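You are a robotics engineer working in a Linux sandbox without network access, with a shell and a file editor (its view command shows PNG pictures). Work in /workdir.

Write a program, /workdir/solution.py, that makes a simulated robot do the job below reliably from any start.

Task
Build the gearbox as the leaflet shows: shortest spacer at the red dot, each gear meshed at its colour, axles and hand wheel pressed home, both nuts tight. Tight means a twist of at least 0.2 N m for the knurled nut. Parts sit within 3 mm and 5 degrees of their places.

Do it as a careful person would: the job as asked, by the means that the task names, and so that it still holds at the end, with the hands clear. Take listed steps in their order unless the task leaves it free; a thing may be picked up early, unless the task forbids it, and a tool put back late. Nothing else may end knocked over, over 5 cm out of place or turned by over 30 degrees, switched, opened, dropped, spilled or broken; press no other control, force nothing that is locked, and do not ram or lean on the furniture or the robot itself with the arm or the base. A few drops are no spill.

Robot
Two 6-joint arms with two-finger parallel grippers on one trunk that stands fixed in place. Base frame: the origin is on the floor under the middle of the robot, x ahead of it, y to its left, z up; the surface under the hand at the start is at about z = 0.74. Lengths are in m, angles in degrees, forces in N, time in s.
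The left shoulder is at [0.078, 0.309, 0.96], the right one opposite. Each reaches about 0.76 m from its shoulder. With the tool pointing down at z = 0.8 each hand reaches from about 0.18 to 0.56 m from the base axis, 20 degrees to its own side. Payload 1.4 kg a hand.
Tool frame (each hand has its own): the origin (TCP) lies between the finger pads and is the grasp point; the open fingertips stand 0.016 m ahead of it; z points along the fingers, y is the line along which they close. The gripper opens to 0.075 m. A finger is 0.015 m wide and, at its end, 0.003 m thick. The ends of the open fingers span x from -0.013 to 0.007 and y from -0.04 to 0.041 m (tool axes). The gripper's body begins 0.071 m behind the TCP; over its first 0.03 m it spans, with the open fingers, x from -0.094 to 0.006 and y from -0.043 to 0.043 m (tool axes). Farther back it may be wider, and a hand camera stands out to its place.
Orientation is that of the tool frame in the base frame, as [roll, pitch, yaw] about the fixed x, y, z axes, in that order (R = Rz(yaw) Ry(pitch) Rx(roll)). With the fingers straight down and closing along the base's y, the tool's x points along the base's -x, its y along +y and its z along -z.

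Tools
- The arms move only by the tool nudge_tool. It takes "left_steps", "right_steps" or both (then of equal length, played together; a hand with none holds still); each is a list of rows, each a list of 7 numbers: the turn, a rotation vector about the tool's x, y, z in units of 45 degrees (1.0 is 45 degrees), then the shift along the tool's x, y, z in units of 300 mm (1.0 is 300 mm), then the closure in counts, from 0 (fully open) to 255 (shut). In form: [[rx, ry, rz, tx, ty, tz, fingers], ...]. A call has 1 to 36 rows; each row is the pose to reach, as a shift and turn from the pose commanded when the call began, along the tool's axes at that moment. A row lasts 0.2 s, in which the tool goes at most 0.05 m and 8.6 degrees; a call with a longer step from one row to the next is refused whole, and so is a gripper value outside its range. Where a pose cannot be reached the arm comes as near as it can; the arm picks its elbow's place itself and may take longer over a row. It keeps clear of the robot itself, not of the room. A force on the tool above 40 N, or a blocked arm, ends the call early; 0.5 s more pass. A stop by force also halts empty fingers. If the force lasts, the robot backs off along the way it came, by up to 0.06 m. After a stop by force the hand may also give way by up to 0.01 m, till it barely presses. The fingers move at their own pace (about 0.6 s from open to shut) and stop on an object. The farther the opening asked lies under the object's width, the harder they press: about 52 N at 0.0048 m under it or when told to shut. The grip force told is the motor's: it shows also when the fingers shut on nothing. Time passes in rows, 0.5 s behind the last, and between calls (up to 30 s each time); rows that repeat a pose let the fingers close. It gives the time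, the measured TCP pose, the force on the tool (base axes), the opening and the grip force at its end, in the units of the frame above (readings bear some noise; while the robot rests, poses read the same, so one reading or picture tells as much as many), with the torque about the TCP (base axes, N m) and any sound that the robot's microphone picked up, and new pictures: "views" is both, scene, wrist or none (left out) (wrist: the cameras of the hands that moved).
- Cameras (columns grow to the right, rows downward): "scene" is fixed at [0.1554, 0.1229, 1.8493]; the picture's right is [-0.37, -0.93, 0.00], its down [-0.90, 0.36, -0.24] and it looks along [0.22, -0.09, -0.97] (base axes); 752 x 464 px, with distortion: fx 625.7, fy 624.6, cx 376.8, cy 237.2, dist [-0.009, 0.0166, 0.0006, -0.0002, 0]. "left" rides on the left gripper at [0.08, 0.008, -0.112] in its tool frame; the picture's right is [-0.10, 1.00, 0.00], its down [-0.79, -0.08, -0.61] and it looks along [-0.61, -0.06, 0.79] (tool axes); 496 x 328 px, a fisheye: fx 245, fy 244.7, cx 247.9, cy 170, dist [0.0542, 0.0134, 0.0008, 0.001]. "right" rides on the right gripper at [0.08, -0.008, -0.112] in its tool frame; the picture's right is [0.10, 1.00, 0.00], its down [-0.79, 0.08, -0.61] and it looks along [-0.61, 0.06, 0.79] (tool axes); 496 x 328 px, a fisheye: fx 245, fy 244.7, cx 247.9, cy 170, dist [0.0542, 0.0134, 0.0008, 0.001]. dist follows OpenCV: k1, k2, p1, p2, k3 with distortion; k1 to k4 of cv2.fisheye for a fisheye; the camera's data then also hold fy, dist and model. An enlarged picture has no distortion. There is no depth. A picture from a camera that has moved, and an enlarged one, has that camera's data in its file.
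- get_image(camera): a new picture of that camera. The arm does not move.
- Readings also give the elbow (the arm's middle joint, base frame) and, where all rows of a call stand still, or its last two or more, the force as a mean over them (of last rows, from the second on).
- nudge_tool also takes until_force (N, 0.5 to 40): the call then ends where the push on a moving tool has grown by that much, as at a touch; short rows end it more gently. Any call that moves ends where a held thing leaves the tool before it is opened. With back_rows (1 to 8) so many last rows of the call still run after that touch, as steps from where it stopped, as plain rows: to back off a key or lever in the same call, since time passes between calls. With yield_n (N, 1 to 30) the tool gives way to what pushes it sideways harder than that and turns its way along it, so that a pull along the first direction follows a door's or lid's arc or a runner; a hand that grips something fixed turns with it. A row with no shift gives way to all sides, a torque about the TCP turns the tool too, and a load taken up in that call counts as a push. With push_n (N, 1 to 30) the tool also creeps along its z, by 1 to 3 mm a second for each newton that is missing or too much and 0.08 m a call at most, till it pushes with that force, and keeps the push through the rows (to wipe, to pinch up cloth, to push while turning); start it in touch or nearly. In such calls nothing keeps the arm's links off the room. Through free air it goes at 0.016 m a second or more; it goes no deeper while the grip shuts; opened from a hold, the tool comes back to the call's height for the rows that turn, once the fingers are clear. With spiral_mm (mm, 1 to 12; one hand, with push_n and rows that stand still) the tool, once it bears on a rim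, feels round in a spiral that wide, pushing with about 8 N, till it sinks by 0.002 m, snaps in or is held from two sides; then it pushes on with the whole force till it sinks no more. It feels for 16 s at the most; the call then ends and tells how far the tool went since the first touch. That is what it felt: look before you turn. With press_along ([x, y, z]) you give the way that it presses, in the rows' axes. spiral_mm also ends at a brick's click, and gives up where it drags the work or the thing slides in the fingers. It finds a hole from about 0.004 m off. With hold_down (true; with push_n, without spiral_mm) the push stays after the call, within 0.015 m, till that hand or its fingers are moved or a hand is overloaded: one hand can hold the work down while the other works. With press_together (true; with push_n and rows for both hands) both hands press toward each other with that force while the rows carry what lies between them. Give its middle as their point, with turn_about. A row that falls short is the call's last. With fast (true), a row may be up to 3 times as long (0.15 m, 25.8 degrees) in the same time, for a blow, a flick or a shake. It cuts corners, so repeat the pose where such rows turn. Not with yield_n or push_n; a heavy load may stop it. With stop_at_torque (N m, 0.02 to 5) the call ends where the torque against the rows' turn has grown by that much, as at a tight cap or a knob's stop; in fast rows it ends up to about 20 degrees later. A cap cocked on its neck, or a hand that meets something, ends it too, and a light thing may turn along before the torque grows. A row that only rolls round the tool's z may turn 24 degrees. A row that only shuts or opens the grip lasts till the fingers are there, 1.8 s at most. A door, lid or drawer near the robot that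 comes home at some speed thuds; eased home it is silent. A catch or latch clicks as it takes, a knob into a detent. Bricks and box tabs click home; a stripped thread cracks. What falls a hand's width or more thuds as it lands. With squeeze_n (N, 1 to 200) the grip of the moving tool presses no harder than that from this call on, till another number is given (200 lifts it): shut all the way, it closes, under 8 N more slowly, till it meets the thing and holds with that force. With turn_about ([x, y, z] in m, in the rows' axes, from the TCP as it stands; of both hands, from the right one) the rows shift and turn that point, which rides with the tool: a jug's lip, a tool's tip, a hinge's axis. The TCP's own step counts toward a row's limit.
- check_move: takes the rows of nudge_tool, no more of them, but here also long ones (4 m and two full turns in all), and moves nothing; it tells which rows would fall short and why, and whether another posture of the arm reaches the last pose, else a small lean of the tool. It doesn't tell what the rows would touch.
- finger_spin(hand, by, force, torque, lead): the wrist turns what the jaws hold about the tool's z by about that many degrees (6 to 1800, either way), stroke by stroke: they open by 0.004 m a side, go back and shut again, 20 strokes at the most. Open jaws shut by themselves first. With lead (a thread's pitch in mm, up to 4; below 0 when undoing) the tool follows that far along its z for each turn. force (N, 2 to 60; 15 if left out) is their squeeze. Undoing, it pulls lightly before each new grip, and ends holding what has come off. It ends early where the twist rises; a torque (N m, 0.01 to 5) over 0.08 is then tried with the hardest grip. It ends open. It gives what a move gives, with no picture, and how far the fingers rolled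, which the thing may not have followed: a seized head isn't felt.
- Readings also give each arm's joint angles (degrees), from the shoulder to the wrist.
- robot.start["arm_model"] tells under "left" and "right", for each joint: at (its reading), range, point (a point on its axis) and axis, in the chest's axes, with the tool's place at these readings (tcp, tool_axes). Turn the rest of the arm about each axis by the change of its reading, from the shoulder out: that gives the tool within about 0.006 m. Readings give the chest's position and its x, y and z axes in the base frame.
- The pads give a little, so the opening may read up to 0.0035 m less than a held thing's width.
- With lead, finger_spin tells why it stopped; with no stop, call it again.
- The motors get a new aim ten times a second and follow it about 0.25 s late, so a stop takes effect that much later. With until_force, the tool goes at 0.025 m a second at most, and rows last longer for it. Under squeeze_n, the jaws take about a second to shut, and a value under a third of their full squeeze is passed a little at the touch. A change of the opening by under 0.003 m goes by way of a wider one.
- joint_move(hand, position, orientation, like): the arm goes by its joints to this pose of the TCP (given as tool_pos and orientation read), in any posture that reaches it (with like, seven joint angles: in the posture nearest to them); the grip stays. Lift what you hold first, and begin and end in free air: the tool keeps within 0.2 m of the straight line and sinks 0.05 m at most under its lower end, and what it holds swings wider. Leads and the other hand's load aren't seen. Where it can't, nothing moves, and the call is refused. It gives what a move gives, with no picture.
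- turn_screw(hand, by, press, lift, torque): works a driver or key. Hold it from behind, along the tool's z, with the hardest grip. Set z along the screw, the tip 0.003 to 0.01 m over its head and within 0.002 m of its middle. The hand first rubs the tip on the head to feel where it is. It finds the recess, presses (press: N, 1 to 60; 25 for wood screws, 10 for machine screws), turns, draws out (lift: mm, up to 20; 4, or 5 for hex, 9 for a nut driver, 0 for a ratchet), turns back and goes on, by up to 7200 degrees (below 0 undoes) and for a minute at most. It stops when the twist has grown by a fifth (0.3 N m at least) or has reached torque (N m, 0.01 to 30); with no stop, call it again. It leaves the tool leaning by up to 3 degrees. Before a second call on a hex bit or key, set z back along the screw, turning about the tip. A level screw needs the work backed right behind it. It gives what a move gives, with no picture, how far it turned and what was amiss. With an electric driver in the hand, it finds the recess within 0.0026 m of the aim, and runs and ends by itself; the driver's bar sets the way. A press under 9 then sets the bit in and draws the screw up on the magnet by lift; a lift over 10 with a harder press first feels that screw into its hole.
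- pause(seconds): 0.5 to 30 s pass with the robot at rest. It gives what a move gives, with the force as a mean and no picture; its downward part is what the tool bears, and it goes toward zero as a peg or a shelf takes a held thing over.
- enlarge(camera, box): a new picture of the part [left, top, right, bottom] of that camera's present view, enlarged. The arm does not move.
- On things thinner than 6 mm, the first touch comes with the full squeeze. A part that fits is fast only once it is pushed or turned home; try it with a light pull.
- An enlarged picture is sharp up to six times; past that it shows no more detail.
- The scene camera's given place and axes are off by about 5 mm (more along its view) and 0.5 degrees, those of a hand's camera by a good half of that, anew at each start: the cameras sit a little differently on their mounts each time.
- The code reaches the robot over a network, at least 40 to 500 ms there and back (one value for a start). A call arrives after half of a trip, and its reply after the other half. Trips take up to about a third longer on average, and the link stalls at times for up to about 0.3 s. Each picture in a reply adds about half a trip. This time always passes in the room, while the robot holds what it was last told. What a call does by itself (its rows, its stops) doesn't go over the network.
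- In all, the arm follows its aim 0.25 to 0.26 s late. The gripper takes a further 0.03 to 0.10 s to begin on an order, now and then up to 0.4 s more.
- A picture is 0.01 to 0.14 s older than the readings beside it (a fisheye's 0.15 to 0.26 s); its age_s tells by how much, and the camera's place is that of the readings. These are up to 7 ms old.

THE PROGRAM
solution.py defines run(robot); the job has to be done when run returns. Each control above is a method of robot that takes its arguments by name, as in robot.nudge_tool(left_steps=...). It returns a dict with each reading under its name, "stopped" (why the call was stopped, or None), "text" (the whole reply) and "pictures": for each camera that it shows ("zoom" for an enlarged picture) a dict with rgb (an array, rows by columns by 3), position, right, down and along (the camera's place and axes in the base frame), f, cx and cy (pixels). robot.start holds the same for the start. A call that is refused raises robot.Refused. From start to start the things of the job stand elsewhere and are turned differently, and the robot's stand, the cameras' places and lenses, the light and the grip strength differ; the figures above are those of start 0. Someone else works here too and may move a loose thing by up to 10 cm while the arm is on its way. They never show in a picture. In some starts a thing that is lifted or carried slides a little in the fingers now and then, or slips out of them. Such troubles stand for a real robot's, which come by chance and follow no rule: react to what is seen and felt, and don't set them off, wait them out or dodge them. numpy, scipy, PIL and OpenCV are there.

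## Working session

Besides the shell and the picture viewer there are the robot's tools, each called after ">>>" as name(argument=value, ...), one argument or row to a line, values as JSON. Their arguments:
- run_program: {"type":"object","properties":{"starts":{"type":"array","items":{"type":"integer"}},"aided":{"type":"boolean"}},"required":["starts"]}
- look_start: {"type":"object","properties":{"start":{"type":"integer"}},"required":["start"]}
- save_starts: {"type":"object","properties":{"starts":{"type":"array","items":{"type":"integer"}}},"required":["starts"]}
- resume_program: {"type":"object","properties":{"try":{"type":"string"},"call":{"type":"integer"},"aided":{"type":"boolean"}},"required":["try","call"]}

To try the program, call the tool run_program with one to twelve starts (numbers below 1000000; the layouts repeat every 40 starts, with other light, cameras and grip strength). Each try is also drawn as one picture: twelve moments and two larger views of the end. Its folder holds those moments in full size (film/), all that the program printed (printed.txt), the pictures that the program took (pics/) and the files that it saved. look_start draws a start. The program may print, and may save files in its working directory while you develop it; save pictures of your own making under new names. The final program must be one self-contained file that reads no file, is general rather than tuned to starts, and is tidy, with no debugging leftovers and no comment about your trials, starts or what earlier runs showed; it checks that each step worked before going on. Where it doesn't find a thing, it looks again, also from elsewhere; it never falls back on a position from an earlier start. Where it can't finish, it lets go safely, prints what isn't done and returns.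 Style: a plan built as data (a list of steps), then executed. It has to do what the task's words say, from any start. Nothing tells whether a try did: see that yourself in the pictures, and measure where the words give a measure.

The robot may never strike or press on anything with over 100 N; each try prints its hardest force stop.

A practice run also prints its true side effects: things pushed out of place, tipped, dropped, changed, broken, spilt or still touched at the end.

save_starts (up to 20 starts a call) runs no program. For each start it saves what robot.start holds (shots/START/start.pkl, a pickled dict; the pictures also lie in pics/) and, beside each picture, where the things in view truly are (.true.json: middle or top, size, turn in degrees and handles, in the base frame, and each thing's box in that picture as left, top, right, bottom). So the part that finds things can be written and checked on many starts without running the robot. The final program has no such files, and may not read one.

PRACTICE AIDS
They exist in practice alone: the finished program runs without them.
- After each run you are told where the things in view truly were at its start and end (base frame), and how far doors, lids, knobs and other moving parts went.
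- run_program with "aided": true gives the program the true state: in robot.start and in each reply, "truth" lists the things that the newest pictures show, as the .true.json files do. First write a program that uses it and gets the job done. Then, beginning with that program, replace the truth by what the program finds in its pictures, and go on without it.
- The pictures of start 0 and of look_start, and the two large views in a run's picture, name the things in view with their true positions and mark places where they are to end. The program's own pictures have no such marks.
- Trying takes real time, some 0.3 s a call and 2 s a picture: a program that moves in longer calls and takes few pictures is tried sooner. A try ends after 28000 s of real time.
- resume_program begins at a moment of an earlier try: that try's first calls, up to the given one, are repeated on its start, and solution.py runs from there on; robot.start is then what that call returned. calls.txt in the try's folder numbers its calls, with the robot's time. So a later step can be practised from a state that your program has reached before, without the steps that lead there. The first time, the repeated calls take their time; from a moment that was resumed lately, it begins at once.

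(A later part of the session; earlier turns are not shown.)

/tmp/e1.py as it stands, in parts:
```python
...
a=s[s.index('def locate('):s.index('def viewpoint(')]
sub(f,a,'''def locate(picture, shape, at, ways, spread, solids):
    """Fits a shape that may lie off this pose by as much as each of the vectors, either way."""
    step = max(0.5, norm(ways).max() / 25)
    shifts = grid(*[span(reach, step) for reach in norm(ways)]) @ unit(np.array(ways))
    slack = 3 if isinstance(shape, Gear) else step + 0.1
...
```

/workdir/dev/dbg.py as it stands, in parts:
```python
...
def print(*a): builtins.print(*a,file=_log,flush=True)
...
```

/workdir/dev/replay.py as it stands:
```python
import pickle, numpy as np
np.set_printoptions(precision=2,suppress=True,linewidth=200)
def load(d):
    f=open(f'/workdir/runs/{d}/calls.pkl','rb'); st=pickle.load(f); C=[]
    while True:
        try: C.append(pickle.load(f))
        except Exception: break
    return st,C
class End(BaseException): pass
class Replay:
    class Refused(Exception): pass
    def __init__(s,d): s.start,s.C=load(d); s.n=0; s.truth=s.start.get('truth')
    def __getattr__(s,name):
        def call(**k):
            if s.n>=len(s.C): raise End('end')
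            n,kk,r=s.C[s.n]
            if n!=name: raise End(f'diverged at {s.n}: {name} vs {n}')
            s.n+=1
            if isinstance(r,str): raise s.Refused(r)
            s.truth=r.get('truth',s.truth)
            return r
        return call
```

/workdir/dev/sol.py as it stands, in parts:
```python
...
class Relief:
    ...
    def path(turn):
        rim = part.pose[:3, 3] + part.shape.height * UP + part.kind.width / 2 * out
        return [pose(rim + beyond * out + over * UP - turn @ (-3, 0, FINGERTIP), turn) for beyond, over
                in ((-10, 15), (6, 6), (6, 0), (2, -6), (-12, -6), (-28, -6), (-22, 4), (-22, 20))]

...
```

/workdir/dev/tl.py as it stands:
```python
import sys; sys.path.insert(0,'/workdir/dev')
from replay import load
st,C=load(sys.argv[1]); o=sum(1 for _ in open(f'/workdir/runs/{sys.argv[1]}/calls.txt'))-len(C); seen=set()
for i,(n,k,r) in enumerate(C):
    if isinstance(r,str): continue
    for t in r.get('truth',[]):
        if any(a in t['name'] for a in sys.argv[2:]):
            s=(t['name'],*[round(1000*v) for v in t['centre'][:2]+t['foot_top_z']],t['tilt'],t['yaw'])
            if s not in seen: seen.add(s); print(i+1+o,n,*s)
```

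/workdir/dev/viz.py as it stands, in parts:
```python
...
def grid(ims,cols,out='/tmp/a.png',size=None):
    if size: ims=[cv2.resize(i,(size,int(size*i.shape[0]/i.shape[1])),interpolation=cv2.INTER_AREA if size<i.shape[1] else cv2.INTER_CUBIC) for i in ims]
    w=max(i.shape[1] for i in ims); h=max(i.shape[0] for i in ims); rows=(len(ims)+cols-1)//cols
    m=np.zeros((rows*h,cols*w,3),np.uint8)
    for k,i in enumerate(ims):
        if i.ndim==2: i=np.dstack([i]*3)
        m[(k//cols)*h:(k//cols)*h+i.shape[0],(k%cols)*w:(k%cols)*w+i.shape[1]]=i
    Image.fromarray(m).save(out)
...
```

```bash
cd /workdir && export OMP_NUM_THREADS=1; python3 dev/sm.py 029 0.5 | cut -c1-900
```

```text
029_start7 l20:1 l20:1 l20:1 l20:1 l0:1 l0:1 l0:1 l0:1 r15:1 r25:1 l0:1 l35:1 l0:1 l30:1 l5:1 r0:1/15 r50+r50:9/15 l40:3 END 886 3038
    low 16:Looking again, since the nut is not where it was. | 16:v165 loose nut 0.37 | 16:Looking again, since the nut is not where it was. | 16:v167 loose nut 0.17
029_start11 l20:1 l20:1 l20:1 l20:1 l0:1 l5:1 l15:1 l25:1 r20:1 r30:1 l15:1 r45:1 r0:1 l50:1 l10:1 r0:1/15 l50:3/21 r45:3 END 784 2635
029_start12 l20:1 l20:2 l20:1 l20:1 l0:1 l5:1 l5:1 l0:1 r0:1 r15:1 r0:1 r15:1 r0:1 r30:1 l0+l5+l5+l5+l5:0 END 627 1600
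    low 14:Looking again, since the arm met something on its way. | 14:Looking again, since the bridge is not where it was. | 14:Looking again, since the bridge is not where it was. | 14:Looking again, since the bridge is not where it was. | 14:Stopped, since the bridge is not where it was. Not done: bridge, nut, nut, hand wheel
029_start14 l25:1 l25:1 l25:1 l35:3 l0:1 l20:1 l25:1 l50:1 r40:1 r40:1 l25:1 r45:1 r25:1 r55:1 l25:1 r25:1/15 l45:2/33 r45:17 END 1028 3627
    low 17:Looking again, since the hand wheel does not go on.
029_start16 l20:2 l20:1 l20:1 l25:1 l20:1 l0:1 l25:1 l30:1 r0:1 r10:1 r15:1 r25:1 r5:1 r35:1 l15:1 r0:1/15 r30:1/19 r20:4 END 756 2481
029_start18 l20:1 l20:1 l20:1 l20:1 l0:1 l0:1 l5:1 l15:1 r25:1 r20:1 r15:1 r0:1 l15+r35:2 l25+l25+l25:0 END 616 1619
    low 12:Looking again, since the arm met something on its way. | 13:Looking again, since no pillar is to be seen. | 13:Looking again, since the pillar is not where it was. | 13:v132 loose pillar 0.13 | 13:Looking again, since the pillar is not where it was. | 13:v133 loose pillar 0.14 | 13:Looking again, since no pillar is to be seen. | 13:Stopped, since the pillar is not where it was. Not done: pillar, bridge, nut, nut, hand wh | 13:v134 loose pillar 0.15
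029_start19 l20:1 l20:1 l20:1 l20:1 l5:1 l0:1 l0:1 l0:1 r25:1 r15:1 r0+r0:1 r0:1 l20:1 r50:1 l15:1 r35:1/17 r15:1/15 r0:2 END 770 2661
    low 10:Looking again, since the green gear is not where it was. | 10:v95 loose green gear 0.18
029_start42 l20:1 l20:1 l20:1 l20:1 l0:1 l0:1 l0:1 l0:1 r0:1 r0:1 r0:1 r20:1 r10:1 l30:1 l10:1 r0:1/15 r25:1/15 r20:15 END 892 3123
    low 17:Looking again, since the hand wheel does not go on.
029_start43 l20:1 l25:1 l25:1 l30:1 l20:1 l25:1 l30:1 l35:1 l50:1 r45:1 l30:1 r30:1 l20:1 r35:1 l40:1 l45:1/15 r45:2/17 r30:1 END 733 2687
029_start44 l20:1 l20:1 l20:1 l20:2 l15:1 l10:1 l15:1 l20:1 l40:1 r45:1 l25:1 r30:1 l0:1 r30:1 l5:1 r50:1/15 r25:1/17 l35:1 END 726 2563
029_start50 l20:1 l20:1 l20:1 l20:1 l20:1 l0:1 l0:1 l0:1 r20:1 r15:1 r0:1 r0:1 r25:1 r40:1 l5:1 r20:1/15 r25:1/15 r0:2 END 720 2399
```

```bash
cd /workdir && export OMP_NUM_THREADS=1; sed -n '/== step 14/,$p' runs/029_start12/log.txt | cut -c1-200; sed -n '/== step 12/,$p' runs/029_start18/log.txt | cut -c1-200
```

```text
== step 14 call 468 t 768.4 real 1308 bridge
 c469 pick bridge [320.0 292.0] left cost 0.9 lean 0 yaws -92 40 drop 0 high 0
   v127 see_loose bridge 0.93 [1.6 -0.4 0.7] [0.2 -0.0 -0.6]
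   v128 see_loose bridge 0.72 [1.6 -0.4 0.7] [0.2 -0.0 -0.6]
   v129 see_loose bridge 1.00 [0.9 0.9 0.7] [0.2 -0.0 0.2]
   v130 see_loose bridge 0.66 [0.9 0.9 0.7] [0.1 0.0 0.2]
  width 33.0
Looking again, since the arm met something on its way.
 c508 pick bridge [334.5 186.5] left cost 0.7 lean 5 yaws -38 40 drop 0 high 0
   v131 see_loose bridge 0.94 [2.9 -2.4 -3.3] [0.1 0.2 -0.6]
   v132 see_loose bridge 0.69 [2.6 -2.2 -3.1] [0.1 0.2 -0.6]
   v133 see_loose bridge 0.95 [-0.3 0.2 -4.8] [0.2 0.2 -0.0]
   v134 see_loose bridge 0.69 [-0.5 0.4 -4.6] [0.2 0.2 -0.0]
   v135 see_loose bridge 0.34 [-4.6 2.4 -2.0] [0.1 0.1 -0.1]
   v136 see_loose bridge 0.34 [-3.8 3.8 -1.7] [0.1 0.1 0.1]
Looking again, since the bridge is not where it was.
 c545 pick bridge [333.5 184.0] left cost 0.7 lean 5 yaws -38 40 drop 0 high 0
   v137 see_loose bridge 0.94 [3.8 0.1 -3.2] [0.1 0.2 -0.6]
   v138 see_loose bridge 0.67 [3.6 0.3 -2.9] [0.1 0.2 -0.6]
   v139 see_loose bridge 0.95 [-0.3 0.0 -4.8] [0.2 0.3 -0.1]
   v140 see_loose bridge 0.69 [-0.5 0.2 -4.6] [0.2 0.2 -0.1]
   v141 see_loose bridge 0.35 [-4.2 4.2 -0.4] [-0.1 -0.1 0.2]
   v142 see_loose bridge 0.29 [-5.9 3.0 -0.5] [-0.0 -0.0 -0.1]
Looking again, since the bridge is not where it was.
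 c582 pick bridge [335.0 184.0] left cost 0.7 lean 5 yaws -38 40 drop 0 high 0
   v143 see_loose bridge 0.93 [2.1 -0.4 -3.3] [0.2 0.2 -0.7]
   v144 see_loose bridge 0.69 [1.9 -0.2 -3.1] [0.2 0.2 -0.7]
   v145 see_loose bridge 0.95 [-0.1 0.5 -5.0] [0.2 0.2 -0.0]
   v146 see_loose bridge 0.70 [-0.3 0.7 -4.7] [0.2 0.2 -0.0]
   v147 see_loose bridge 0.37 [-4.0 3.8 -1.9] [0.1 0.1 0.2]
   v148 see_loose bridge 0.32 [-4.3 4.2 -1.3] [0.0 0.0 0.2]
Looking again, since the bridge is not where it was.
 c619 pick bridge [334.5 186.5] left cost 0.7 lean 5 yaws -38 40 drop 0 high 0
   v149 see_loose bridge 0.93 [2.7 -2.3 -3.3] [0.1 0.2 -0.6]
   v150 see_loose bridge 0.67 [2.5 -2.2 -3.0] [0.1 0.2 -0.6]
   v151 see_loose bridge 0.95 [-0.4 -0.3 -4.9] [0.2 0.2 -0.1]
   v152 see_loose bridge 0.67 [-0.6 -0.2 -4.6] [0.2 0.2 -0.1]
   v153 see_loose bridge 0.27 [-4.3 1.5 -1.1] [-0.0 0.0 -0.1]
   v154 see_loose bridge 0.29 [-4.9 4.4 -1.3] [-0.0 -0.0 0.2]
Stopped, since the bridge is not where it was. Not done: bridge, nut, nut, hand wheel
END 627 1600
== step 12 call 402 t 653.3 real 1145 pillar
 c403 pick pillar [514.0 66.5] left cost 1.5 lean 15 yaws 330 340 drop 0 high 0
   v117 see_loose pillar 0.88 [0.8 -0.1 -0.9] [-0.0 0.1 0.0]
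   v118 see_loose pillar 0.81 [-0.2 -0.4 -1.0] [-0.1 0.1 0.0]
   v119 see_loose pillar 0.78 [-0.4 -0.7 -0.8] [-0.1 0.1 0.0]
  width 18.7
Looking again, since the arm met something on its way.
 c444 pick pillar [514.0 -300.0] right cost 2.2 lean 35 yaws 0 50 drop 0 high 0
   v120 see_loose pillar 0.87 [-0.4 0.6 -0.5] [-0.1 0.1 0.0]
   v121 see_loose pillar 0.90 [-0.1 0.8 -0.4] [-0.1 0.0 0.0]
   v122 see_loose pillar 0.89 [0.4 0.7 0.4] [-0.1 -0.0 0.0]
   v123 see_loose pillar 0.89 [0.1 -0.0 0.4] [-0.1 0.0 0.0]
  width 19.0
   v124 see_grip pillar 0.91 [-0.5 -0.4 -0.2] [0.1 0.1 -0.0]
   v125 base 1.00 [-0.4 0.0 0.8] [0.1 0.0 0.1] 2
  c458 go [96.0] off [2.4 -4.4 97.8] F [-2.7 -4.0 -0.2] 
  c459 go [90.0] off [1.6 -4.7 91.3] F [0.2 -0.5 0.8] 
   v126 follow_base 1.00 [-1.4 1.4 -0.5] [-0.1 0.1 0.1] 2
  c461 go [86.0] off [0.0 -2.8 86.6] F [0.2 0.5 0.6] 
  c462 go [77.0] off [2.2 -1.6 81.5] F [1.7 1.5 4.6] 
  c463 go [72.0] off [3.7 -1.6 80.5] F [0.4 -1.0 9.0] 
  TAP False aside [0.0 0.0] sway [0.0 0.0] h -0.2
  c464 go [96.0] off [2.6 -1.5 97.0] F [-3.6 -4.7 -0.9] 
   v127 see_grip pillar 0.91 [-0.1 -0.0 0.1] [0.0 0.1 -0.0]
   v128 base 0.99 [0.3 0.3 1.2] [0.0 0.1 0.2] 2
  c468 go [96.0] off [1.5 0.3 96.6] F [-2.2 -3.0 -0.6] 
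  c469 go [90.0] off [-0.5 -0.4 91.2] F [1.1 -0.1 1.0] 
   v129 follow_base 1.00 [0.5 -0.9 -1.1] [-0.0 -0.0 -0.2] 2
  c471 go [86.0] off [-0.1 0.5 87.8] F [0.1 0.1 1.8] 
  c472 go [77.0] off [-0.8 -0.8 79.0] F [0.1 -0.6 0.3] 
  c473 go [72.0] off [-1.2 -1.2 70.5] F [2.4 3.5 0.4] 
  TAP True aside [0.0 0.0] sway [0.0 0.0] h -11.4
  c474 go [54.6] off [-0.4 -0.6 56.2] F [0.9 0.0 1.1] 
  c475 go [40.3] off [0.2 -1.0 41.7] F [-0.3 0.4 1.1] 
  c476 go [25.8] off [0.1 -1.2 28.5] F [0.3 -0.1 1.6] 
  c477 go [12.7] off [0.1 -0.6 14.0] F [-0.4 0.9 -0.4] 
  c478 go [-1.0] off [-0.5 -0.6 0.4] F [-0.5 -1.6 0.7] 
  c479 go [0.5] off [-0.4 -1.1 0.6] F [-0.3 -0.1 1.3] 
   v130 base 1.00 [-0.3 0.9 1.1] [0.1 0.2 0.1] 2
   v131 see_seated pillar 0.85 [-0.3 0.1 -0.1] [0.3 -0.1 -0.0]
 RESULT T[393, 152, 762, 824, 0, -133.0] base T[410, 46, 740, 844, 0, -81.0]
== step 13 call 484 t 791.6 real 1368 pillar
Looking again, since no pillar is to be seen.
 c516 pick pillar [532.5 58.5] left cost 2.0 lean 25 yaws 320 290 drop 0 high 0
   v132 see_loose pillar 0.13 [-1.9 10.0 0.2] [-0.0 0.0 0.0]
Looking again, since the pillar is not where it was.
 c549 pick pillar [532.5 57.5] left cost 2.0 lean 25 yaws 320 290 drop 0 high 0
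   v133 see_loose pillar 0.14 [-2.7 11.0 0.1] [0.0 -0.0 -0.0]
Looking again, since the pillar is not where it was.
Looking again, since no pillar is to be seen.
 c612 pick pillar [532.5 59.5] left cost 2.0 lean 25 yaws 320 290 drop 0 high 0
   v134 see_loose pillar 0.15 [-2.0 8.8 -0.2] [-0.0 0.0 0.0]
Stopped, since the pillar is not where it was. Not done: pillar, bridge, nut, nut, hand wheel
END 616 1619
```

```bash
cd /workdir && export OMP_NUM_THREADS=1; cat dev/cl.py; python3 dev/cl.py 029_start12 469-482;  python3 dev/tl.py 029_start12 bridge; python3 dev/cl.py 029_start18 403-416; python3 dev/tl.py 029_start18 pillar; cat runs/029_start12/printed.txt runs/029_start18/printed.txt | tail
```

```text
import sys; sys.path.insert(0,'/workdir/dev')
from replay import load
import numpy as np,glob
d=glob.glob(f'/workdir/runs/{sys.argv[1]}*' if '_' not in sys.argv[1] else f'/workdir/runs/{sys.argv[1]}')[0]
st,C=load(d.split('/')[-1]); o=sum(1 for _ in open(d+'/calls.txt'))-len(C)
a,b=map(int,sys.argv[2].split('-'))
for i in range(a,min(b+1,len(C)+o+1)):
    n,k,r=C[i-1-o]
    if isinstance(r,str): print(i,n,'REFUSED',r); continue
    h=k.get('hand') or k.get('camera') or ('left' if 'left_steps' in k else 'right')
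    if h+'_tool_pos' not in r: print(i,n,h); continue
    ex=[l for l in r['text'].split('\n') if not l.startswith(('left_','right_','chest','time','left j','right j'))]
    print(i,n[:5],h[0],len(k.get(h+'_steps',[])),r['time'],[round(1000*v) for v in r[h+'_tool_pos']],[round(v) for v in r[h+'_joint angles']],[round(v) for v in r[h+'_ft_force']],round(1000*r[h+'_grip_width'],1),*[e[:110] for e in ex])
469 nudge r 35 776.7 [246, -430, 992] [-30, 2, 0, 101, 81, 90, -30] [2, 0, 0] 24.4
470 nudge l 28 783.1 [315, 287, 796] [11, 13, 0, 136, 29, 87, -75] [2, 0, 0] 54.0
471 enlarge left
472 nudge l 9 786.6 [315, 287, 764] [10, 19, 0, 139, 20, 87, -76] [-2, 0, 1] 43.1
473 enlarge left
474 nudge l 1 788.0 [315, 287, 764] [11, 19, 0, 138, 20, 87, -76] [-2, 0, 0] 33.0
475 nudge l 7 790.0 [316, 287, 792] [11, 14, 0, 136, 28, 87, -76] [-1, 0, -1] 33.0
476 nudge l 36 795.7 [338, 151, 884] [26, 20, 0, 103, 55, 87, 8] [3, -1, 1] 0.0 heard: thud stopped in row 23 (left hand): the held thing left the tool; the commanded pose is now the measured one
477 nudge l 1 796.7 [338, 151, 884] [26, 20, 0, 103, 55, 87, 8] [-1, 0, -1] 10.1
478 nudge l 23 802.0 [256, 432, 990] [-31, -2, 0, 104, 76, 88, -25] [2, 0, 1] 10.1
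479 nudge l 13 805.2 [268, 204, 972] [25, -2, 0, 108, 72, 87, -16] [0, 0, 1] 10.1
480 get_image left
481 nudge l 8 807.6 [427, 141, 975] [22, 23, 0, 78, 63, 81, -18] [-4, 1, -2] 10.1
482 get_image left
1 nudge_tool gearbox bridge 323 287 756 762 0 -93.0
188 nudge_tool gearbox bridge 322 287 756 762 0 -93.0
475 nudge_tool gearbox bridge 322 287 784 790 0 -93.0
476 nudge_tool gearbox bridge 337 179 752 758 0 -39.0
587 nudge_tool gearbox bridge 336 179 752 758 0 -39.0
622 nudge_tool gearbox bridge 336 178 752 758 0 -39.0
403 nudge r 28 664.9 [243, -426, 992] [-29, 0, 0, 103, 80, 90, -29] [1, -1, 1] 23.5
404 nudge l 35 672.7 [501, 78, 840] [27, 55, 0, 54, 59, 90, -2] [0, 1, 1] 40.2
405 enlarge left
406 nudge l 12 676.0 [502, 76, 794] [27, 59, 0, 59, 51, 90, -2] [-2, 1, 1] 29.2
407 enlarge left
408 nudge l 1 677.0 [503, 75, 793] [27, 59, 0, 58, 51, 90, -2] [-3, 2, 1] 29.2
409 enlarge left
410 nudge l 1 678.3 [503, 75, 793] [27, 59, 0, 58, 51, 90, -2] [0, 0, 2] 18.7
411 nudge l 7 680.2 [502, 76, 820] [27, 57, 0, 55, 56, 90, -2] [1, 0, -2] 18.7
412 nudge l 16 683.3 [453, 103, 922] [27, 36, 0, 69, 61, 91, 2] [-3, 1, 0] 0.0 heard: thud stopped in row 11 (left hand): the held thing left the tool; the commanded pose is now the measured one
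413 nudge l 1 684.6 [453, 103, 922] [27, 36, 0, 70, 61, 91, 2] [1, 0, 1] 10.0
414 nudge l 29 691.1 [239, 429, 993] [-29, 1, 0, 102, 82, 92, -28] [1, 0, 0] 10.0
415 nudge l 12 694.1 [263, 223, 973] [26, 1, 0, 107, 77, 91, -20] [-1, 1, 0] 10.0
416 get_image left
1 nudge_tool gearbox pillar 504 -296 744 806 0 -177.0
1 nudge_tool gearbox pillar 503 70 740 802 0 -156.0
410 nudge_tool gearbox pillar 504 71 740 802 1 -157.0
411 nudge_tool gearbox pillar 503 72 765 827 1 -157.0
412 nudge_tool gearbox pillar 540 52 736 764 90 -118.0
454 nudge_tool gearbox pillar 506 -296 773 835 0 -177.0
455 nudge_tool gearbox pillar 444 80 857 919 0 -127.0
458 nudge_tool gearbox pillar 399 151 860 923 0 -127.0
459 nudge_tool gearbox pillar 400 150 854 916 0 -127.0
461 nudge_tool gearbox pillar 396 151 849 911 0 -127.0
462 nudge_tool gearbox pillar 396 154 844 906 1 -127.0
463 nudge_tool gearbox pillar 397 155 844 906 2 -127.0
464 nudge_tool gearbox pillar 396 154 859 922 1 -127.0
465 nudge_tool gearbox pillar 440 81 854 916 1 -128.0
468 nudge_tool gearbox pillar 394 155 860 922 0 -127.0
469 nudge_tool gearbox pillar 393 153 854 916 0 -127.0
471 nudge_tool gearbox pillar 393 153 850 912 0 -127.0
472 nudge_tool gearbox pillar 392 153 841 903 0 -127.0
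473 nudge_tool gearbox pillar 392 152 832 894 0 -127.0
474 nudge_tool gearbox pillar 393 153 818 880 0 -127.0
475 nudge_tool gearbox pillar 393 153 804 866 0 -127.0
476 nudge_tool gearbox pillar 393 153 790 853 0 -127.0
477 nudge_tool gearbox pillar 393 153 776 838 0 -127.0
478 nudge_tool gearbox pillar 393 152 762 824 0 -127.0
480 nudge_tool gearbox pillar 393 152 762 824 0 -133.0
```

```bash
cd /workdir && export OMP_NUM_THREADS=1; mkdir -p state/src029; cp src/* state/src029/; sed -n '/== step 17/,$p' runs/029_start42/log.txt | cut -c1-130 | grep -v "follow_base\|go \[24\|go \[18" | head -120
```

```text
== step 17 call 677 t 1338.1 real 2485 hand wheel
 c678 pick hand wheel [357.0 -314.5] right cost 0.8 lean 20 yaws 340 70 drop 0 high 0
   v168 see_loose hand wheel 0.88 [1.4 1.0 0.4] [-0.1 0.0 -0.0]
   v169 see_loose hand wheel 0.82 [0.7 -0.0 0.5] [-0.0 -0.1 0.0]
  width 42.2
   v170 see_grip hand wheel 0.90 [0.2 0.3 0.1] [0.1 0.0 0.0]
   v171 base 0.80 [-2.3 -0.5 -0.0] [-0.1 0.2 0.1] 2
   v172 see_rod_top HUB_ROD 0.81 [-0.2 0.2 -0.1] [0.1 -0.0 -0.0]
  c693 go [14.0] off [-0.4 0.2 16.7] F [0.2 -0.1 1.5] 
  c694 go [5.0] off [1.6 0.2 9.0] F [0.4 0.4 5.6] 
  c695 go [0.0] off [2.1 0.6 7.8] F [1.2 1.1 10.6] 
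  TAP False aside [0.0 0.0] sway [-0.2 0.1] h -0.6
   v174 see_grip hand wheel 0.87 [0.0 0.0 -0.0] [0.1 -0.0 -0.0]
   v175 base 0.95 [-0.2 0.4 0.7] [0.1 0.1 0.0] 2
   v176 see_rod_top HUB_ROD 0.81 [0.2 1.4 -0.1] [-0.8 0.1 0.0]
  c704 go [14.0] off [-0.2 -0.2 15.5] F [0.8 1.4 0.7] 
  c705 go [5.0] off [0.7 0.4 8.2] F [-3.7 -4.6 1.9] 
  c706 go [0.0] off [0.9 0.6 7.2] F [1.4 1.7 10.3] 
  TAP False aside [0.0 0.0] sway [0.2 1.7] h -1.3
   v178 see_grip hand wheel 0.86 [-0.0 -0.0 0.0] [-0.0 0.1 -0.0]
   v179 base 0.97 [0.0 0.6 0.4] [0.1 0.1 -0.0] 2
   v180 see_rod_top HUB_ROD 0.82 [0.5 1.5 -0.1] [-0.7 0.2 0.0]
  c715 go [14.0] off [-1.1 -0.0 15.6] F [-1.9 -1.2 0.7] 
  c716 go [5.0] off [-0.1 0.5 8.6] F [1.2 2.2 5.4] 
  c717 go [0.0] off [0.1 0.4 7.4] F [0.8 0.6 10.3] 
  TAP False aside [-0.8 -1.0] sway [0.6 1.8] h -1.1
   v182 see_grip hand wheel 0.88 [-0.0 0.0 -0.0] [0.0 0.0 -0.0]
   v183 base 0.97 [-0.2 0.1 0.2] [-0.0 0.3 -0.0] 2
   v184 see_rod_top HUB_ROD 0.82 [0.3 1.3 -0.0] [-0.7 -0.2 0.0]
  c726 go [14.0] off [-0.0 0.0 15.5] F [-1.7 -2.4 -0.2] 
  c727 go [5.0] off [1.1 0.6 8.9] F [1.9 2.5 7.2] 
  c728 go [0.0] off [1.0 0.8 7.6] F [1.0 1.5 10.1] 
  TAP False aside [0.0 0.0] sway [0.2 1.6] h -0.9
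   v186 see_grip hand wheel 0.88 [-0.0 -0.0 0.0] [-0.0 0.0 0.0]
   v187 base 0.97 [-0.4 1.4 0.4] [-0.0 -0.0 0.1] 2
   v188 see_rod_top HUB_ROD 0.79 [0.7 1.0 -0.1] [-0.6 0.0 -0.0]
  c737 go [14.0] off [-0.7 1.3 14.7] F [1.1 1.3 1.2] 
  c738 go [5.0] off [0.3 1.0 9.0] F [2.3 2.1 7.2] 
  c739 go [0.0] off [0.3 1.1 8.0] F [1.3 0.1 11.3] 
  TAP False aside [-1.2 0.4] sway [0.7 1.3] h -0.3
   v190 see_grip hand wheel 0.87 [-0.0 -0.0 0.0] [-0.0 0.1 -0.0]
   v191 base 0.97 [-0.2 0.7 0.3] [0.1 0.0 0.1] 2
   v192 see_rod_top HUB_ROD 0.82 [0.7 1.3 -0.0] [-0.5 0.0 0.0]
  c748 go [14.0] off [-0.2 -1.2 16.0] F [1.0 0.6 0.3] 
  c749 go [5.0] off [0.6 -0.7 8.7] F [-0.1 0.4 6.3] 
  c750 go [0.0] off [0.9 -0.3 7.7] F [1.0 0.8 11.4] 
  TAP False aside [0.7 -1.1] sway [0.7 1.5] h -0.6
   v194 see_grip hand wheel 0.85 [0.0 0.0 -0.0] [-0.0 -0.0 0.0]
   v195 base 0.98 [-0.2 0.4 0.2] [0.0 -0.0 0.0] 2
   v196 see_rod_top HUB_ROD 0.81 [0.7 1.4 0.1] [-0.6 0.0 -0.0]
  c759 go [14.0] off [1.0 -0.0 16.0] F [-0.8 1.0 0.3] 
  c760 go [5.0] off [1.7 -0.0 9.0] F [1.1 2.5 7.1] 
  c761 go [0.0] off [1.9 0.2 8.0] F [0.3 0.2 11.7] 
  TAP False aside [0.7 0.9] sway [0.7 1.7] h -0.3
   v198 see_grip hand wheel 0.82 [-0.0 -0.0 0.0] [-0.0 0.1 -0.0]
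   v199 base 0.95 [0.0 0.1 -0.1] [0.0 0.3 -0.0] 2
   v200 see_rod_top HUB_ROD 0.83 [0.6 1.1 0.3] [-0.4 -0.2 0.0]
  c770 go [14.0] off [0.0 0.1 15.6] F [-0.5 -0.2 0.1] 
  c771 go [5.0] off [0.7 0.7 8.8] F [0.8 2.4 7.6] 
  c772 go [0.0] off [0.6 0.5 7.5] F [0.8 2.0 11.0] 
  TAP False aside [0.0 0.0] sway [0.5 1.2] h -0.8
   v202 see_grip hand wheel 0.85 [-0.0 0.0 0.0] [0.0 0.0 -0.0]
   v203 base 0.95 [-0.3 0.5 0.2] [0.0 -0.0 0.1] 2
   v204 see_rod_top HUB_ROD 0.80 [0.7 1.3 0.1] [-0.4 -0.1 -0.0]
  c781 go [14.0] off [-2.2 -0.2 16.9] F [-0.8 0.0 0.0] 
  c782 go [5.0] off [-1.4 -0.1 9.1] F [1.0 1.3 5.8] 
  c783 go [0.0] off [-1.3 0.4 7.8] F [-0.1 2.0 11.8] 
  TAP False aside [-1.4 -1.8] sway [0.7 1.5] h -0.4
   v206 see_grip hand wheel 0.84 [0.0 0.0 -0.0] [0.0 -0.0 0.0]
   v207 base 0.97 [-0.7 0.8 0.2] [0.1 -0.0 0.1] 2
   v208 see_rod_top HUB_ROD 0.80 [0.6 1.3 0.1] [-0.4 -0.0 -0.0]
  c792 go [14.0] off [-3.0 2.1 14.5] F [1.1 2.2 0.7] 
  c793 go [5.0] off [-0.1 2.2 8.8] F [-2.2 -2.1 6.4] 
  c794 go [0.0] off [-0.5 1.4 7.8] F [1.0 1.3 11.5] 
  TAP False aside [-2.3 0.3] sway [0.6 1.5] h -0.5
   v210 see_grip hand wheel 0.82 [-0.0 -0.0 0.0] [-0.0 0.1 -0.0]
   v211 base 0.95 [-0.6 1.0 0.1] [-0.1 -0.0 -0.0] 2
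   v212 see_rod_top HUB_ROD 0.81 [0.7 0.9 0.2] [0.2 -0.0 0.0]
  c803 go [14.0] off [-1.7 -1.7 15.3] F [0.2 1.8 1.6] 
  c804 go [5.0] off [0.1 -1.6 9.1] F [0.1 2.1 6.9] 
  c805 go [0.0] off [-0.1 -0.5 7.9] F [-1.1 -2.0 9.6] 
  TAP False aside [0.8 -2.2] sway [0.7 0.8] h -0.6
   v214 see_grip hand wheel 0.80 [0.0 0.0 -0.0] [0.0 -0.0 -0.0]
   v215 base 0.98 [-0.4 1.0 0.3] [0.0 -0.0 0.2] 2
   v216 see_rod_top HUB_ROD 0.81 [0.8 1.2 0.1] [-0.2 -0.0 -0.0]
  c814 go [14.0] off [0.6 2.3 15.3] F [0.0 0.9 0.3] 
  c815 go [5.0] off [1.8 1.7 9.0] F [-0.1 -1.2 3.8] 
  c816 go [0.0] off [1.8 1.5 8.1] F [1.0 1.8 11.7] 
  TAP False aside [-0.8 2.2] sway [0.8 1.3] h -0.2
   v218 see_grip hand wheel 0.84 [-0.0 -0.0 -0.0] [-0.0 0.0 -0.0]
   v219 base 0.95 [-0.4 1.1 0.3] [-0.1 0.0 0.0] 2
   v220 see_rod_top HUB_ROD 0.81 [1.0 1.1 0.1] [0.1 0.0 -0.0]
  c825 go [14.0] off [0.6 -1.6 15.5] F [0.2 1.2 0.4] 
  c826 go [5.0] off [1.8 -1.9 8.9] F [-0.6 0.2 6.1] 
  c827 go [0.0] off [1.8 -1.7 8.0] F [1.2 1.0 11.2] 
  TAP False aside [2.3 -0.3] sway [1.0 1.0] h -0.3
   v222 see_grip hand wheel 0.82 [-0.0 -0.1 0.0] [-0.1 0.0 0.0]
   v223 base 0.96 [-0.3 0.8 0.3] [-0.0 -0.0 0.1] 2
   v224 see_rod_top HUB_ROD 0.81 [1.0 1.5 0.1] [-0.0 0.0 -0.0]
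  c836 go [14.0] off [2.2 -0.2 15.0] F [1.4 1.5 0.5] 
  c837 go [5.0] off [2.7 0.2 8.9] F [-0.8 1.1 5.2] 
  c838 go [0.0] off [2.3 0.0 7.9] F [1.2 2.1 11.9] 
  TAP False aside [1.4 1.8] sway [1.0 1.5] h -0.3
Looking again, since the hand wheel does not go on.
   v226 see_grip hand wheel 0.87 [-0.0 -0.1 0.0] [-0.0 0.0 -0.0]
   v227 base 0.93 [-1.1 -0.8 -0.3] [-0.0 0.4 0.3] 2
   v228 see_rod_top HUB_ROD 0.81 [0.5 1.6 -0.1] [-0.1 -0.1 0.0]
  c880 go [14.0] off [-0.1 0.2 16.8] F [-0.3 -0.6 1.2] 
  c881 go [5.0] off [-0.4 0.5 6.7] F [-1.9 -3.2 -0.5] 
  TAP True aside [0.0 0.0] sway [0.5 1.7] h -3.3
  c882 go [-8.0] off [0.2 0.4 -1.6] F [0.2 0.5 10.4]  heard: snap
  c883 go [-11.0] off [0.2 0.3 -1.9] F [1.0 0.2 14.3] 
  c884 go [0.2] off [0.7 0.3 1.0] F [-2.9 -3.8 -0.6] 
   v230 base 0.98 [-0.4 0.6 0.3] [-0.0 -0.0 -0.1] 2
   v231 see_seated hand wheel 0.83 [0.3 0.9 0.6] [-0.3 0.3 -0.0]
 RESULT None base T[400, 42, 740, 844, 0, 117.0]
The gearbox is built.
END 892 3123
```

```bash
cd /workdir && cat src/60_bench.py src/65_search.py
```

```text
# ---------------------------------------------------------------- getting to know the bench

BASE_CORNERS = grid((-128, 128), (-43, 43), (0,))
BASE_FACE = grid(span(128, 16), span(43, 21.5), (0,))
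CALIBRATION_VIEWS = 10


def swing(hand, tool, **options):
    """Goes to a pose with all joints turning evenly."""
    return hand.move(*joint_path(hand, hand.tool, tool), step=40, **options)


def joint_path(hand, start, end):
    first, last = (inverse(hand.reading_for(tool), hand.foot) for tool in (start, end))
    count = 1 + int(max(np.abs(last - first).max() / (5 * DEG), norm(end[:3, 3] - start[:3, 3]) / 25))
    return [true_tool(forward(first + (last - first) * (i + 1) / count, hand.foot), hand.foot,
                      hand.error) for i in range(count)]


def post(hand, bearing, out, height, yaw=0.0, lean=0.0):
    """A pose told from the arm's foot, with angles in degrees, counted toward its own side."""
    bearing, yaw = hand.side * bearing * DEG, hand.side * yaw * DEG
    place = np.r_[(hand.foot + out * radial(bearing))[:2], height]
    return pose(place, tool_turn(bearing + yaw, lean * DEG))


def home(hand):
    return post(hand, 35, 230, 990, -35)


def base_candidates(picture, near, reach, yaws, heights=(0,)):
    """Poses of the base plate whose outline shows best, the best first."""
    found, shifts = [], grid(span(reach, 8), span(reach, 8), heights)
    for yaw in yaws:
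        found.append(best_shift([picture], BASE_RIM, upright(*near, TABLE + PLATE, yaw), shifts, 7))
    return [at for at, _ in sorted(found, key=lambda f: -f[1])[:4]]


def dot_contrast(picture, base):
    key = picture.key("white")
    plain, dotted = (sample(key, picture.pixels(carry(base, grid(AXLE_X, (y,), (0,))))[None])
                     for y in (31, -31))
    return np.median(plain - dotted)


def fit_base(picture, base, loose, solids=()):
    """Fits the plate in all six ways; it is expected within `loose` mm."""
    reaches = [r for r in (9, 9, 6, 4, 2.5) if r <= loose] + [1.5, 0.8, 0.5]
    return fit([picture], BASE, base, [2 * loose] * 3 + [loose * DEG] * 3, reaches, solids)


def search_base(picture, near, reach):
    best = None
    for guess in base_candidates(picture, near, reach, np.arange(0, 180, 4) * DEG, (-25, 0, 25)):
        for flip in (0, np.pi):
            found = fit_base(picture, guess @ upright(0, 0, 0, flip), 10)
            if found.support > 0.55 and dot_contrast(picture, found.pose) > 0.7 \
                    and (best is None or found.support > best.support):
                best = found
    return best


def first_sight(hand, calibration):
    """Finds the base plate while the arm's errors are still unknown."""
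    for bearing, out, yaw, lean in ((-35, 270, 0, 18), (-45, 300, -10, 25), (-25, 330, -20, 15),
                                    (-50, 280, 15, 10)):
        swing(hand, post(hand, bearing, out, 1030, yaw, lean), opening=FULL_OPEN)
        found = search_base(hand.look(), (450, 50), 240)
        if found is None:
            continue
        picture = hand.look(carry(found.pose, BASE_CORNERS))
        found = fit_base(picture, found.pose, 6)
        if found.support > 0.6:
            white = sample(picture.rgb, picture.pixels(
                carry(found.pose, grid(span(90, 10), (-15, 15, 25), (0,))))[None])[0]
            hand.white = np.median(white / white.mean(1, keepdims=True), 0)
            calibration.saw_base(picture, found)
            return
    raise Trouble("the base plate is not to be seen")


def calibration_poses(hand, base, count=16):
    """Poses that show the base plate, as unlike in their joint angles as may be."""
    random, tools, angles = np.random.default_rng(0), [], []
    corners = carry(base, BASE_CORNERS)
    for _ in range(4000):
        x, y, z, yaw, lean, roll = random.uniform((-200, -60, 905, -105, -12, -14),
                                                  (20, 260, 980, 105, 35, 14))
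        place = np.array([base[0, 3] + x, base[1, 3] + hand.side * y, z])
        tool = pose(place, tool_turn(hand.bearing(place) + yaw * DEG, lean * DEG)
                    @ rot((roll * DEG, 0, 0)))
        pixels = lens_pixels(hand.lens, carry(inv(tool @ hand.mount), corners))
        in_view = (pixels > (30, 15)).all() and (pixels < (465, 190)).all()
        if in_view and place[0] > 260 and hand.room(tool) > 8 * DEG:
            tools.append(tool)
            angles.append(hand.angles_for(tool) * (1.5, 1, 1, 1.5, 2, 0.8))
    gaps, taken = np.full(len(tools), np.inf), [np.argmin(norm(angles - hand.angles_for(hand.tool)))]
    while len(taken) < count:
        gaps = np.minimum(gaps, norm(angles - angles[taken[-1]]))
        taken.append(np.argmax(gaps))
    return [tools[i] for i in taken]


def calibrate(hand, calibration):
    """Learns the arm's errors from views of the base plate and of its own fingertips."""
    first_sight(hand, calibration)
    pictures = []
    for tool in calibration_poses(hand, calibration.base):
        swing(hand, tool)
        wide, base = hand.look(), calibration.base
        pictures.append(wide)
        guess = base_candidates(wide, base[:2, 3], 40, yaw_of(base) + span(8, 2) * DEG)[0]
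        found = fit_base(wide, guess, 10)
        picture = hand.look(carry(found.pose, BASE_CORNERS))
        found = fit_base(picture, found.pose, 4)
        if found.support > 0.6:
            calibration.saw_base(picture, found)
        if calibration.count(hand) == CALIBRATION_VIEWS:
            calibration.weed()
        if calibration.count(hand) == CALIBRATION_VIEWS:
            break
    if calibration.count(hand) < CALIBRATION_VIEWS / 2:
        raise Trouble(f"the {hand.name} arm cannot be calibrated")
    return pictures


def measure_fingers(hand, calibration):
    picture = hand.look(carry(hand.tool, grid((0,), (-48, 48), (-40, 20))))
    shape = Shape("black", [block((0, 1), (0, 1), (-201, -200))], finger_edges(picture.width))
    picture.width = 1000
    guess, _ = best_shift([picture], shape, picture.tool, grid(*[span(9, 1.5)] * 3), 1.2)
    found = fit([picture], shape, guess, [3] * 3 + [0.4 * DEG] * 3, (2, 1.2, 0.6, 0.5))
    if found.support > 0.75:
        calibration.saw_fingers(picture, found)
    return found.support > 0.75


SURVEY = ((-30, 230, 0), (-30, 400, 15), (-5, 410, 20), (25, 400, 15), (35, 250, 0), (0, 240, 0),
          (0, 330, 8))


def survey(hand, aside=0):
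    """Pictures of the bench from high up. The camera is turned `aside` by so many degrees."""
    for bearing, out, lean in SURVEY:
        swing(hand, post(hand, bearing - aside / 3, out, 970, aside, lean))
        yield hand.look()
    swing(hand, home(hand))


# ---------------------------------------------------------------- finding things

LEAST_SCORE = {"purple": 0.3, "yellow": 0.35, "orange": 0.35, "green": 0.35, "blue": 0.35,
               "red": 0.35, "teal": 0.3, "brass": 0.4, "black": 0.6, "steel": 0.22}
MAP_STEP = 2.5
MAP_X, MAP_Y = np.arange(150, 850, MAP_STEP), np.arange(-650, 720, MAP_STEP)


def map_pixels(points):
    return (points[:, 1::-1] - (MAP_Y[0], MAP_X[0])) / MAP_STEP


def bench_map(pictures, height):
    """The bench from above: at each place the middle colour of the seven nearest views."""
    masks, strips = [picture.open_view() for picture in pictures], []
    for xs in np.array_split(MAP_X, 14):
        places = grid(xs, MAP_Y, (height,)).reshape(len(xs), -1, 3)
        colours, distances = [], []
        for picture, mask in zip(pictures, masks):
            pixels = picture.pixels(places)
            colours.append(sample(picture.rgb, pixels) / picture.hand.white.astype(np.float32))
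            distances.append(np.where(sample(mask, pixels), norm(places - picture.eye), np.inf))
        nearest = np.argsort(distances, 0)[:7]
        seen = np.isfinite(np.take_along_axis(np.array(distances), nearest, 0))[..., None]
        colours = np.take_along_axis(np.array(colours), nearest[..., None], 0)
        middle = np.maximum(seen.sum(0, keepdims=True) - 1, 0) // 2
        strips.append(np.take_along_axis(np.sort(np.where(seen, colours, 255), 0), middle, 0)[0])
    return np.concatenate(strips)


def map_blobs(colours, shape, count):
    """Places of the map that look most like a thing of this shape's paint and size."""
    key = paint_key(colours, shape.paint)
    size = np.ptp(shape.corners[:, 1]) / MAP_STEP
    level = cv2.GaussianBlur(key, (0, 0), size / 4) - cv2.GaussianBlur(key, (0, 0), size)
    peaks = np.argwhere(level == cv2.dilate(level, np.ones((int(size), int(size)))))
    peaks = peaks[np.argsort(-level[tuple(peaks.T)])[:count]]
    return np.c_[MAP_X[peaks[:, 0]], MAP_Y[peaks[:, 1]]]


def map_match(colours, shape, yaws, count):
    """The poses on the bench at which the shape's outline shows best in the map."""
    key, edges = paint_key(colours, shape.paint), shape.fixed_edges
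    edges, key = chosen(edges, edges.outline & (edges.points[:, 2] < 50)), cv2.GaussianBlur(key, (0, 0), 2)
    scores, turns, found = np.zeros(key.shape), np.zeros(key.shape), []
    for yaw in yaws:
        kernel = np.zeros((201, 201), np.float32)
        for side in (-1, 1):
            points = (edges.points + 7 * side * edges.outward) @ rot(yaw * UP).T
            np.add.at(kernel, tuple(np.round(points[:, :2].T / MAP_STEP).astype(int) + 100), -side)
        score = cv2.filter2D(key, -1, kernel)
        scores, turns = np.maximum(scores, score), np.where(score > scores, yaw, turns)
    for _ in range(count):
        i, j = np.unravel_index(scores.argmax(), scores.shape)
        found.append(upright(MAP_X[i], MAP_Y[j], TABLE, turns[i, j]))
        scores[max(0, i - 90):i + 90, max(0, j - 90):j + 90] = -1
    return found


def nearest_views(pictures, points, solids=(), count=6):
    showing = [p for p in pictures if p.shows(points, solids).mean() > 0.7]
    return sorted(showing, key=lambda p: norm(p.eye - points.mean(0)))[:count]


class Bench:
    """Where everything stands."""

    def __init__(self, base):
        self.base = base
        self.trays, self.fixtures, self.parts = [], [], []

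    def move_base(self, to):
        self.base = to
        for part in self.parts:
            if part.seat is not None:
                part.pose = to @ part.seat

    def seat(self, part, seat):
        part.seat, part.pose = seat, self.base @ seat

    def mounted(self, step):
        return next((part for part in self.parts if part.name == step.part and part.seat is not None
                     and abs(part.seat[0, 3] - step.x) < 5), None)

    def solids(self, *without):
        solids = self.fixtures + [(self.base, solid) for solid in BASE.solids if solid not in without]
        for part in self.parts:
            if part not in without:
                solids += [(part.pose, solid) for solid in part.shape.solids]
        return solids

    def standing(self, place, yaw=0.0):
        """The pose of a thing that stands at this place, on a tray or on the bench top."""
        on_tray = any(np.abs(carry(inv(tray), (*place[:2], TABLE))).max() < 122 for tray in self.trays)
        return upright(*place[:2], TRAY if on_tray else TABLE, yaw)

    def covered(self, at, *without):
        """Whether another part stands at this place."""
        others = [(part.pose, solid) for part in self.parts if part not in without
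                  for solid in part.shape.solids]
        return hidden(at[:3, 3] + 500 * UP, at[None, :3, 3], others)[0]

    def sighting(self, pictures, shape, at, reach):
        """The pose near this one at which the pictures show the shape best, and its score."""
        solids = self.solids()
        views = nearest_views(pictures, carry(at, shape.corners[::5] * (1, 1, 0) + shape.height * UP),
                              solids)
        if not views:
            return at, 0.0
        at, _ = best_shift(views, shape, at, square(reach, 3), 3.5, solids)
        return best_shift(views, shape, at, square(3, 1), 2.5, solids)

    def free_spots(self, part):
        """Poses on the bare bench top, clear of everything; those near the base plate first."""
        relief, spots = Relief(self.solids(part)), []
        room = MAP_STEP * cv2.distanceTransform(self.bare.astype(np.uint8), cv2.DIST_L2, 3)
        for i, j in 12 * np.argwhere(room[::12, ::12] > part.shape.radius + 22):
            spot = upright(MAP_X[i], MAP_Y[j], TABLE)
            ring = carry(spot, (part.shape.radius + 10) * radial(np.arange(12) / 2) + 13 * UP)
            if relief.margin(ring) == MARGINS[-1]:
                spots.append(spot)
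        handy = 0.7 * self.base[:3, 3] + 0.3 * part.pose[:3, 3] - (80, 0, 0)
        return sorted(spots, key=lambda spot: norm(spot[:3, 3] - handy))

    def find_base(self, pictures):
        """Finds the base plate anew, with what is mounted on it."""
        last = upright(*self.base[:2, 3], TABLE + PLATE, yaw_of(self.base))
        unknown = BASE.solids + [part for part in self.parts if part.seat is None]

        def fit_near(at, reach):
            self.move_base(at)
            views = nearest_views(pictures, carry(at, BASE_FACE))
            at, _ = best_shift(views, BASE, at, square(reach, 6), 6, self.solids(*unknown))
            self.move_base(at)
            return fit(views, BASE, at, (9, 9, 0, 0, 0, 0.1), (9, 6, 4, 2.5, 1.5), self.solids(*unknown))
        found = fit_near(last, 0)
        if found.support < 0.75:
            found = best_fit([found] + [fit_near(last @ upright(0, 0, 0, yaw), 120)
                                        for yaw in span(40, 4) * DEG])
        self.move_base(found.pose if found.support > 0.55 else last)

    def find_fixtures(self, pictures, colours):
        self.bare = cv2.medianBlur(paint_key(colours, "wood").astype(np.float32), 5) > 0.5
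        self.trays = [fit(sorted(pictures, key=lambda p: norm(p.eye - at[:3, 3]))[:10], TRAY_RIM, at,
                          (9, 9, 0, 0, 0, 0.1), (6, 4, 3)).pose
                      for at in map_match(colours, TRAY_RIM, span(20, 2) * DEG, 2)]
        leaflet, = map_match(colours, LEAFLET, span(30, 2) * DEG, 1)
        self.fixtures = [(leaflet, solid) for solid in LEAFLET.solids]
        self.trays.sort(key=lambda at: -at[1, 3])
        for tray, rack in zip(self.trays, (AXLE_RACK, GEAR_RACK)):
            self.fixtures += [(tray, solid) for solid in TRAY_RIM.solids + rack]

    def guesses(self, pictures, colours, shape, count):
        if shape is AXLE:
            return [pose(place) for place in carry(self.trays[0], SOCKETS)]
        if shape is BRIDGE:
            colours = bench_map(pictures, TABLE + 22)
            at, = map_match(colours, shape, span(90, 2) * DEG, 1)
            hole = square(8, 2) + (AXLE_X[3], 0, 0)
            return [min((at @ upright(0, 0, 16, flip) for flip in (0, np.pi)), key=lambda at: sample(
                paint_key(colours, shape.paint), map_pixels(carry(at, hole))[None]).mean())]
        return [self.standing(place) for place in map_blobs(colours, shape, 3 * count + 4)]

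    def take_stock(self, pictures, held):
        """Finds all parts anew that are neither mounted nor held."""
        colours = bench_map(pictures, TRAY + 3)
        self.find_fixtures(pictures, colours)
        self.parts = [part for part in self.parts if part.seat is not None or part in held]
        for paint, least in LEAST_SCORE.items():
            names = [name for name, kind in KINDS.items() if kind.shape.paint == paint
                     for _ in range(kind.count - sum(part.name == name for part in self.parts))]
            if not names:
                continue
            found = [{name: self.sighting(pictures, KINDS[name].shape, at, 15) for name in set(names)}
                     for at in self.guesses(pictures, colours, KINDS[names[0]].shape, len(names))]
            distinct, taken = [], []
            for options in sorted(found, key=lambda options: -max(score for _, score in options.values())):
                at, _ = max(options.values(), key=lambda option: option[1])
                if all(norm(at[:2, 3] - other[:2, 3]) > 13 for other in taken) and not self.covered(at):
                    taken.append(at)
                    distinct.append(options)
            scores = np.reshape([options[name][1] for options in distinct for name in names], (-1, len(names)))
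            for i, j in zip(*linear_sum_assignment(scores, maximize=True)):
                if scores[i, j] > least:
                    self.parts.append(Part(names[j], distinct[i][names[j]][0]))
```

```bash
cd /workdir && export OMP_NUM_THREADS=1; cat dev/viz.py; python3 - <<'E'
import sys; sys.path.insert(0,'/workdir/dev')
from replay import load
import viz
st,C=load('029_start18')
ims=[list(r['pictures'].values())[0]['rgb'] for n,k,r in C[412:444] if n=='get_image']
print(len(ims)); viz.grid(ims[:3]+ims[7:10],3,'/tmp/a.png')
E
```

```text
import numpy as np, cv2
from PIL import Image
def grid(ims,cols,out='/tmp/a.png',size=None):
    if size: ims=[cv2.resize(i,(size,int(size*i.shape[0]/i.shape[1])),interpolation=cv2.INTER_AREA if size<i.shape[1] else cv2.INTER_CUBIC) for i in ims]
    w=max(i.shape[1] for i in ims); h=max(i.shape[0] for i in ims); rows=(len(ims)+cols-1)//cols
    m=np.zeros((rows*h,cols*w,3),np.uint8)
    for k,i in enumerate(ims):
        if i.ndim==2: i=np.dstack([i]*3)
        m[(k//cols)*h:(k//cols)*h+i.shape[0],(k%cols)*w:(k%cols)*w+i.shape[1]]=i
    Image.fromarray(m).save(out)
def overlay(G,p,items,crop=None,scale=2,gain=1.0):
    im=cv2.resize(np.clip(p.lens['rgb']*float(gain),0,255).astype(np.uint8),None,fx=scale,fy=scale,interpolation=cv2.INTER_CUBIC); allp=[]
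    for it in items:
        shape,at=it[:2]; sol=it[2] if len(it)>2 else ()
        e,px,n=G['edges_in_view'](p,shape,at,sol)
        for q,o in zip(px,e.outline):
            q=(q+.5)*scale-.5; allp.append(q)
            cv2.circle(im,(int(q[0]*16),int(q[1]*16)),14,(0,255,0) if o else (255,255,0),-1,cv2.LINE_AA,4)
    if crop and allp:
        a=np.array(allp); c=(a.min(0)+a.max(0))/2; h=np.ptp(a,axis=0).max()/2+crop
        im=cv2.getRectSubPix(im,(int(2*h),int(2*h)),(float(c[0]),float(c[1])))
    return im
14
```

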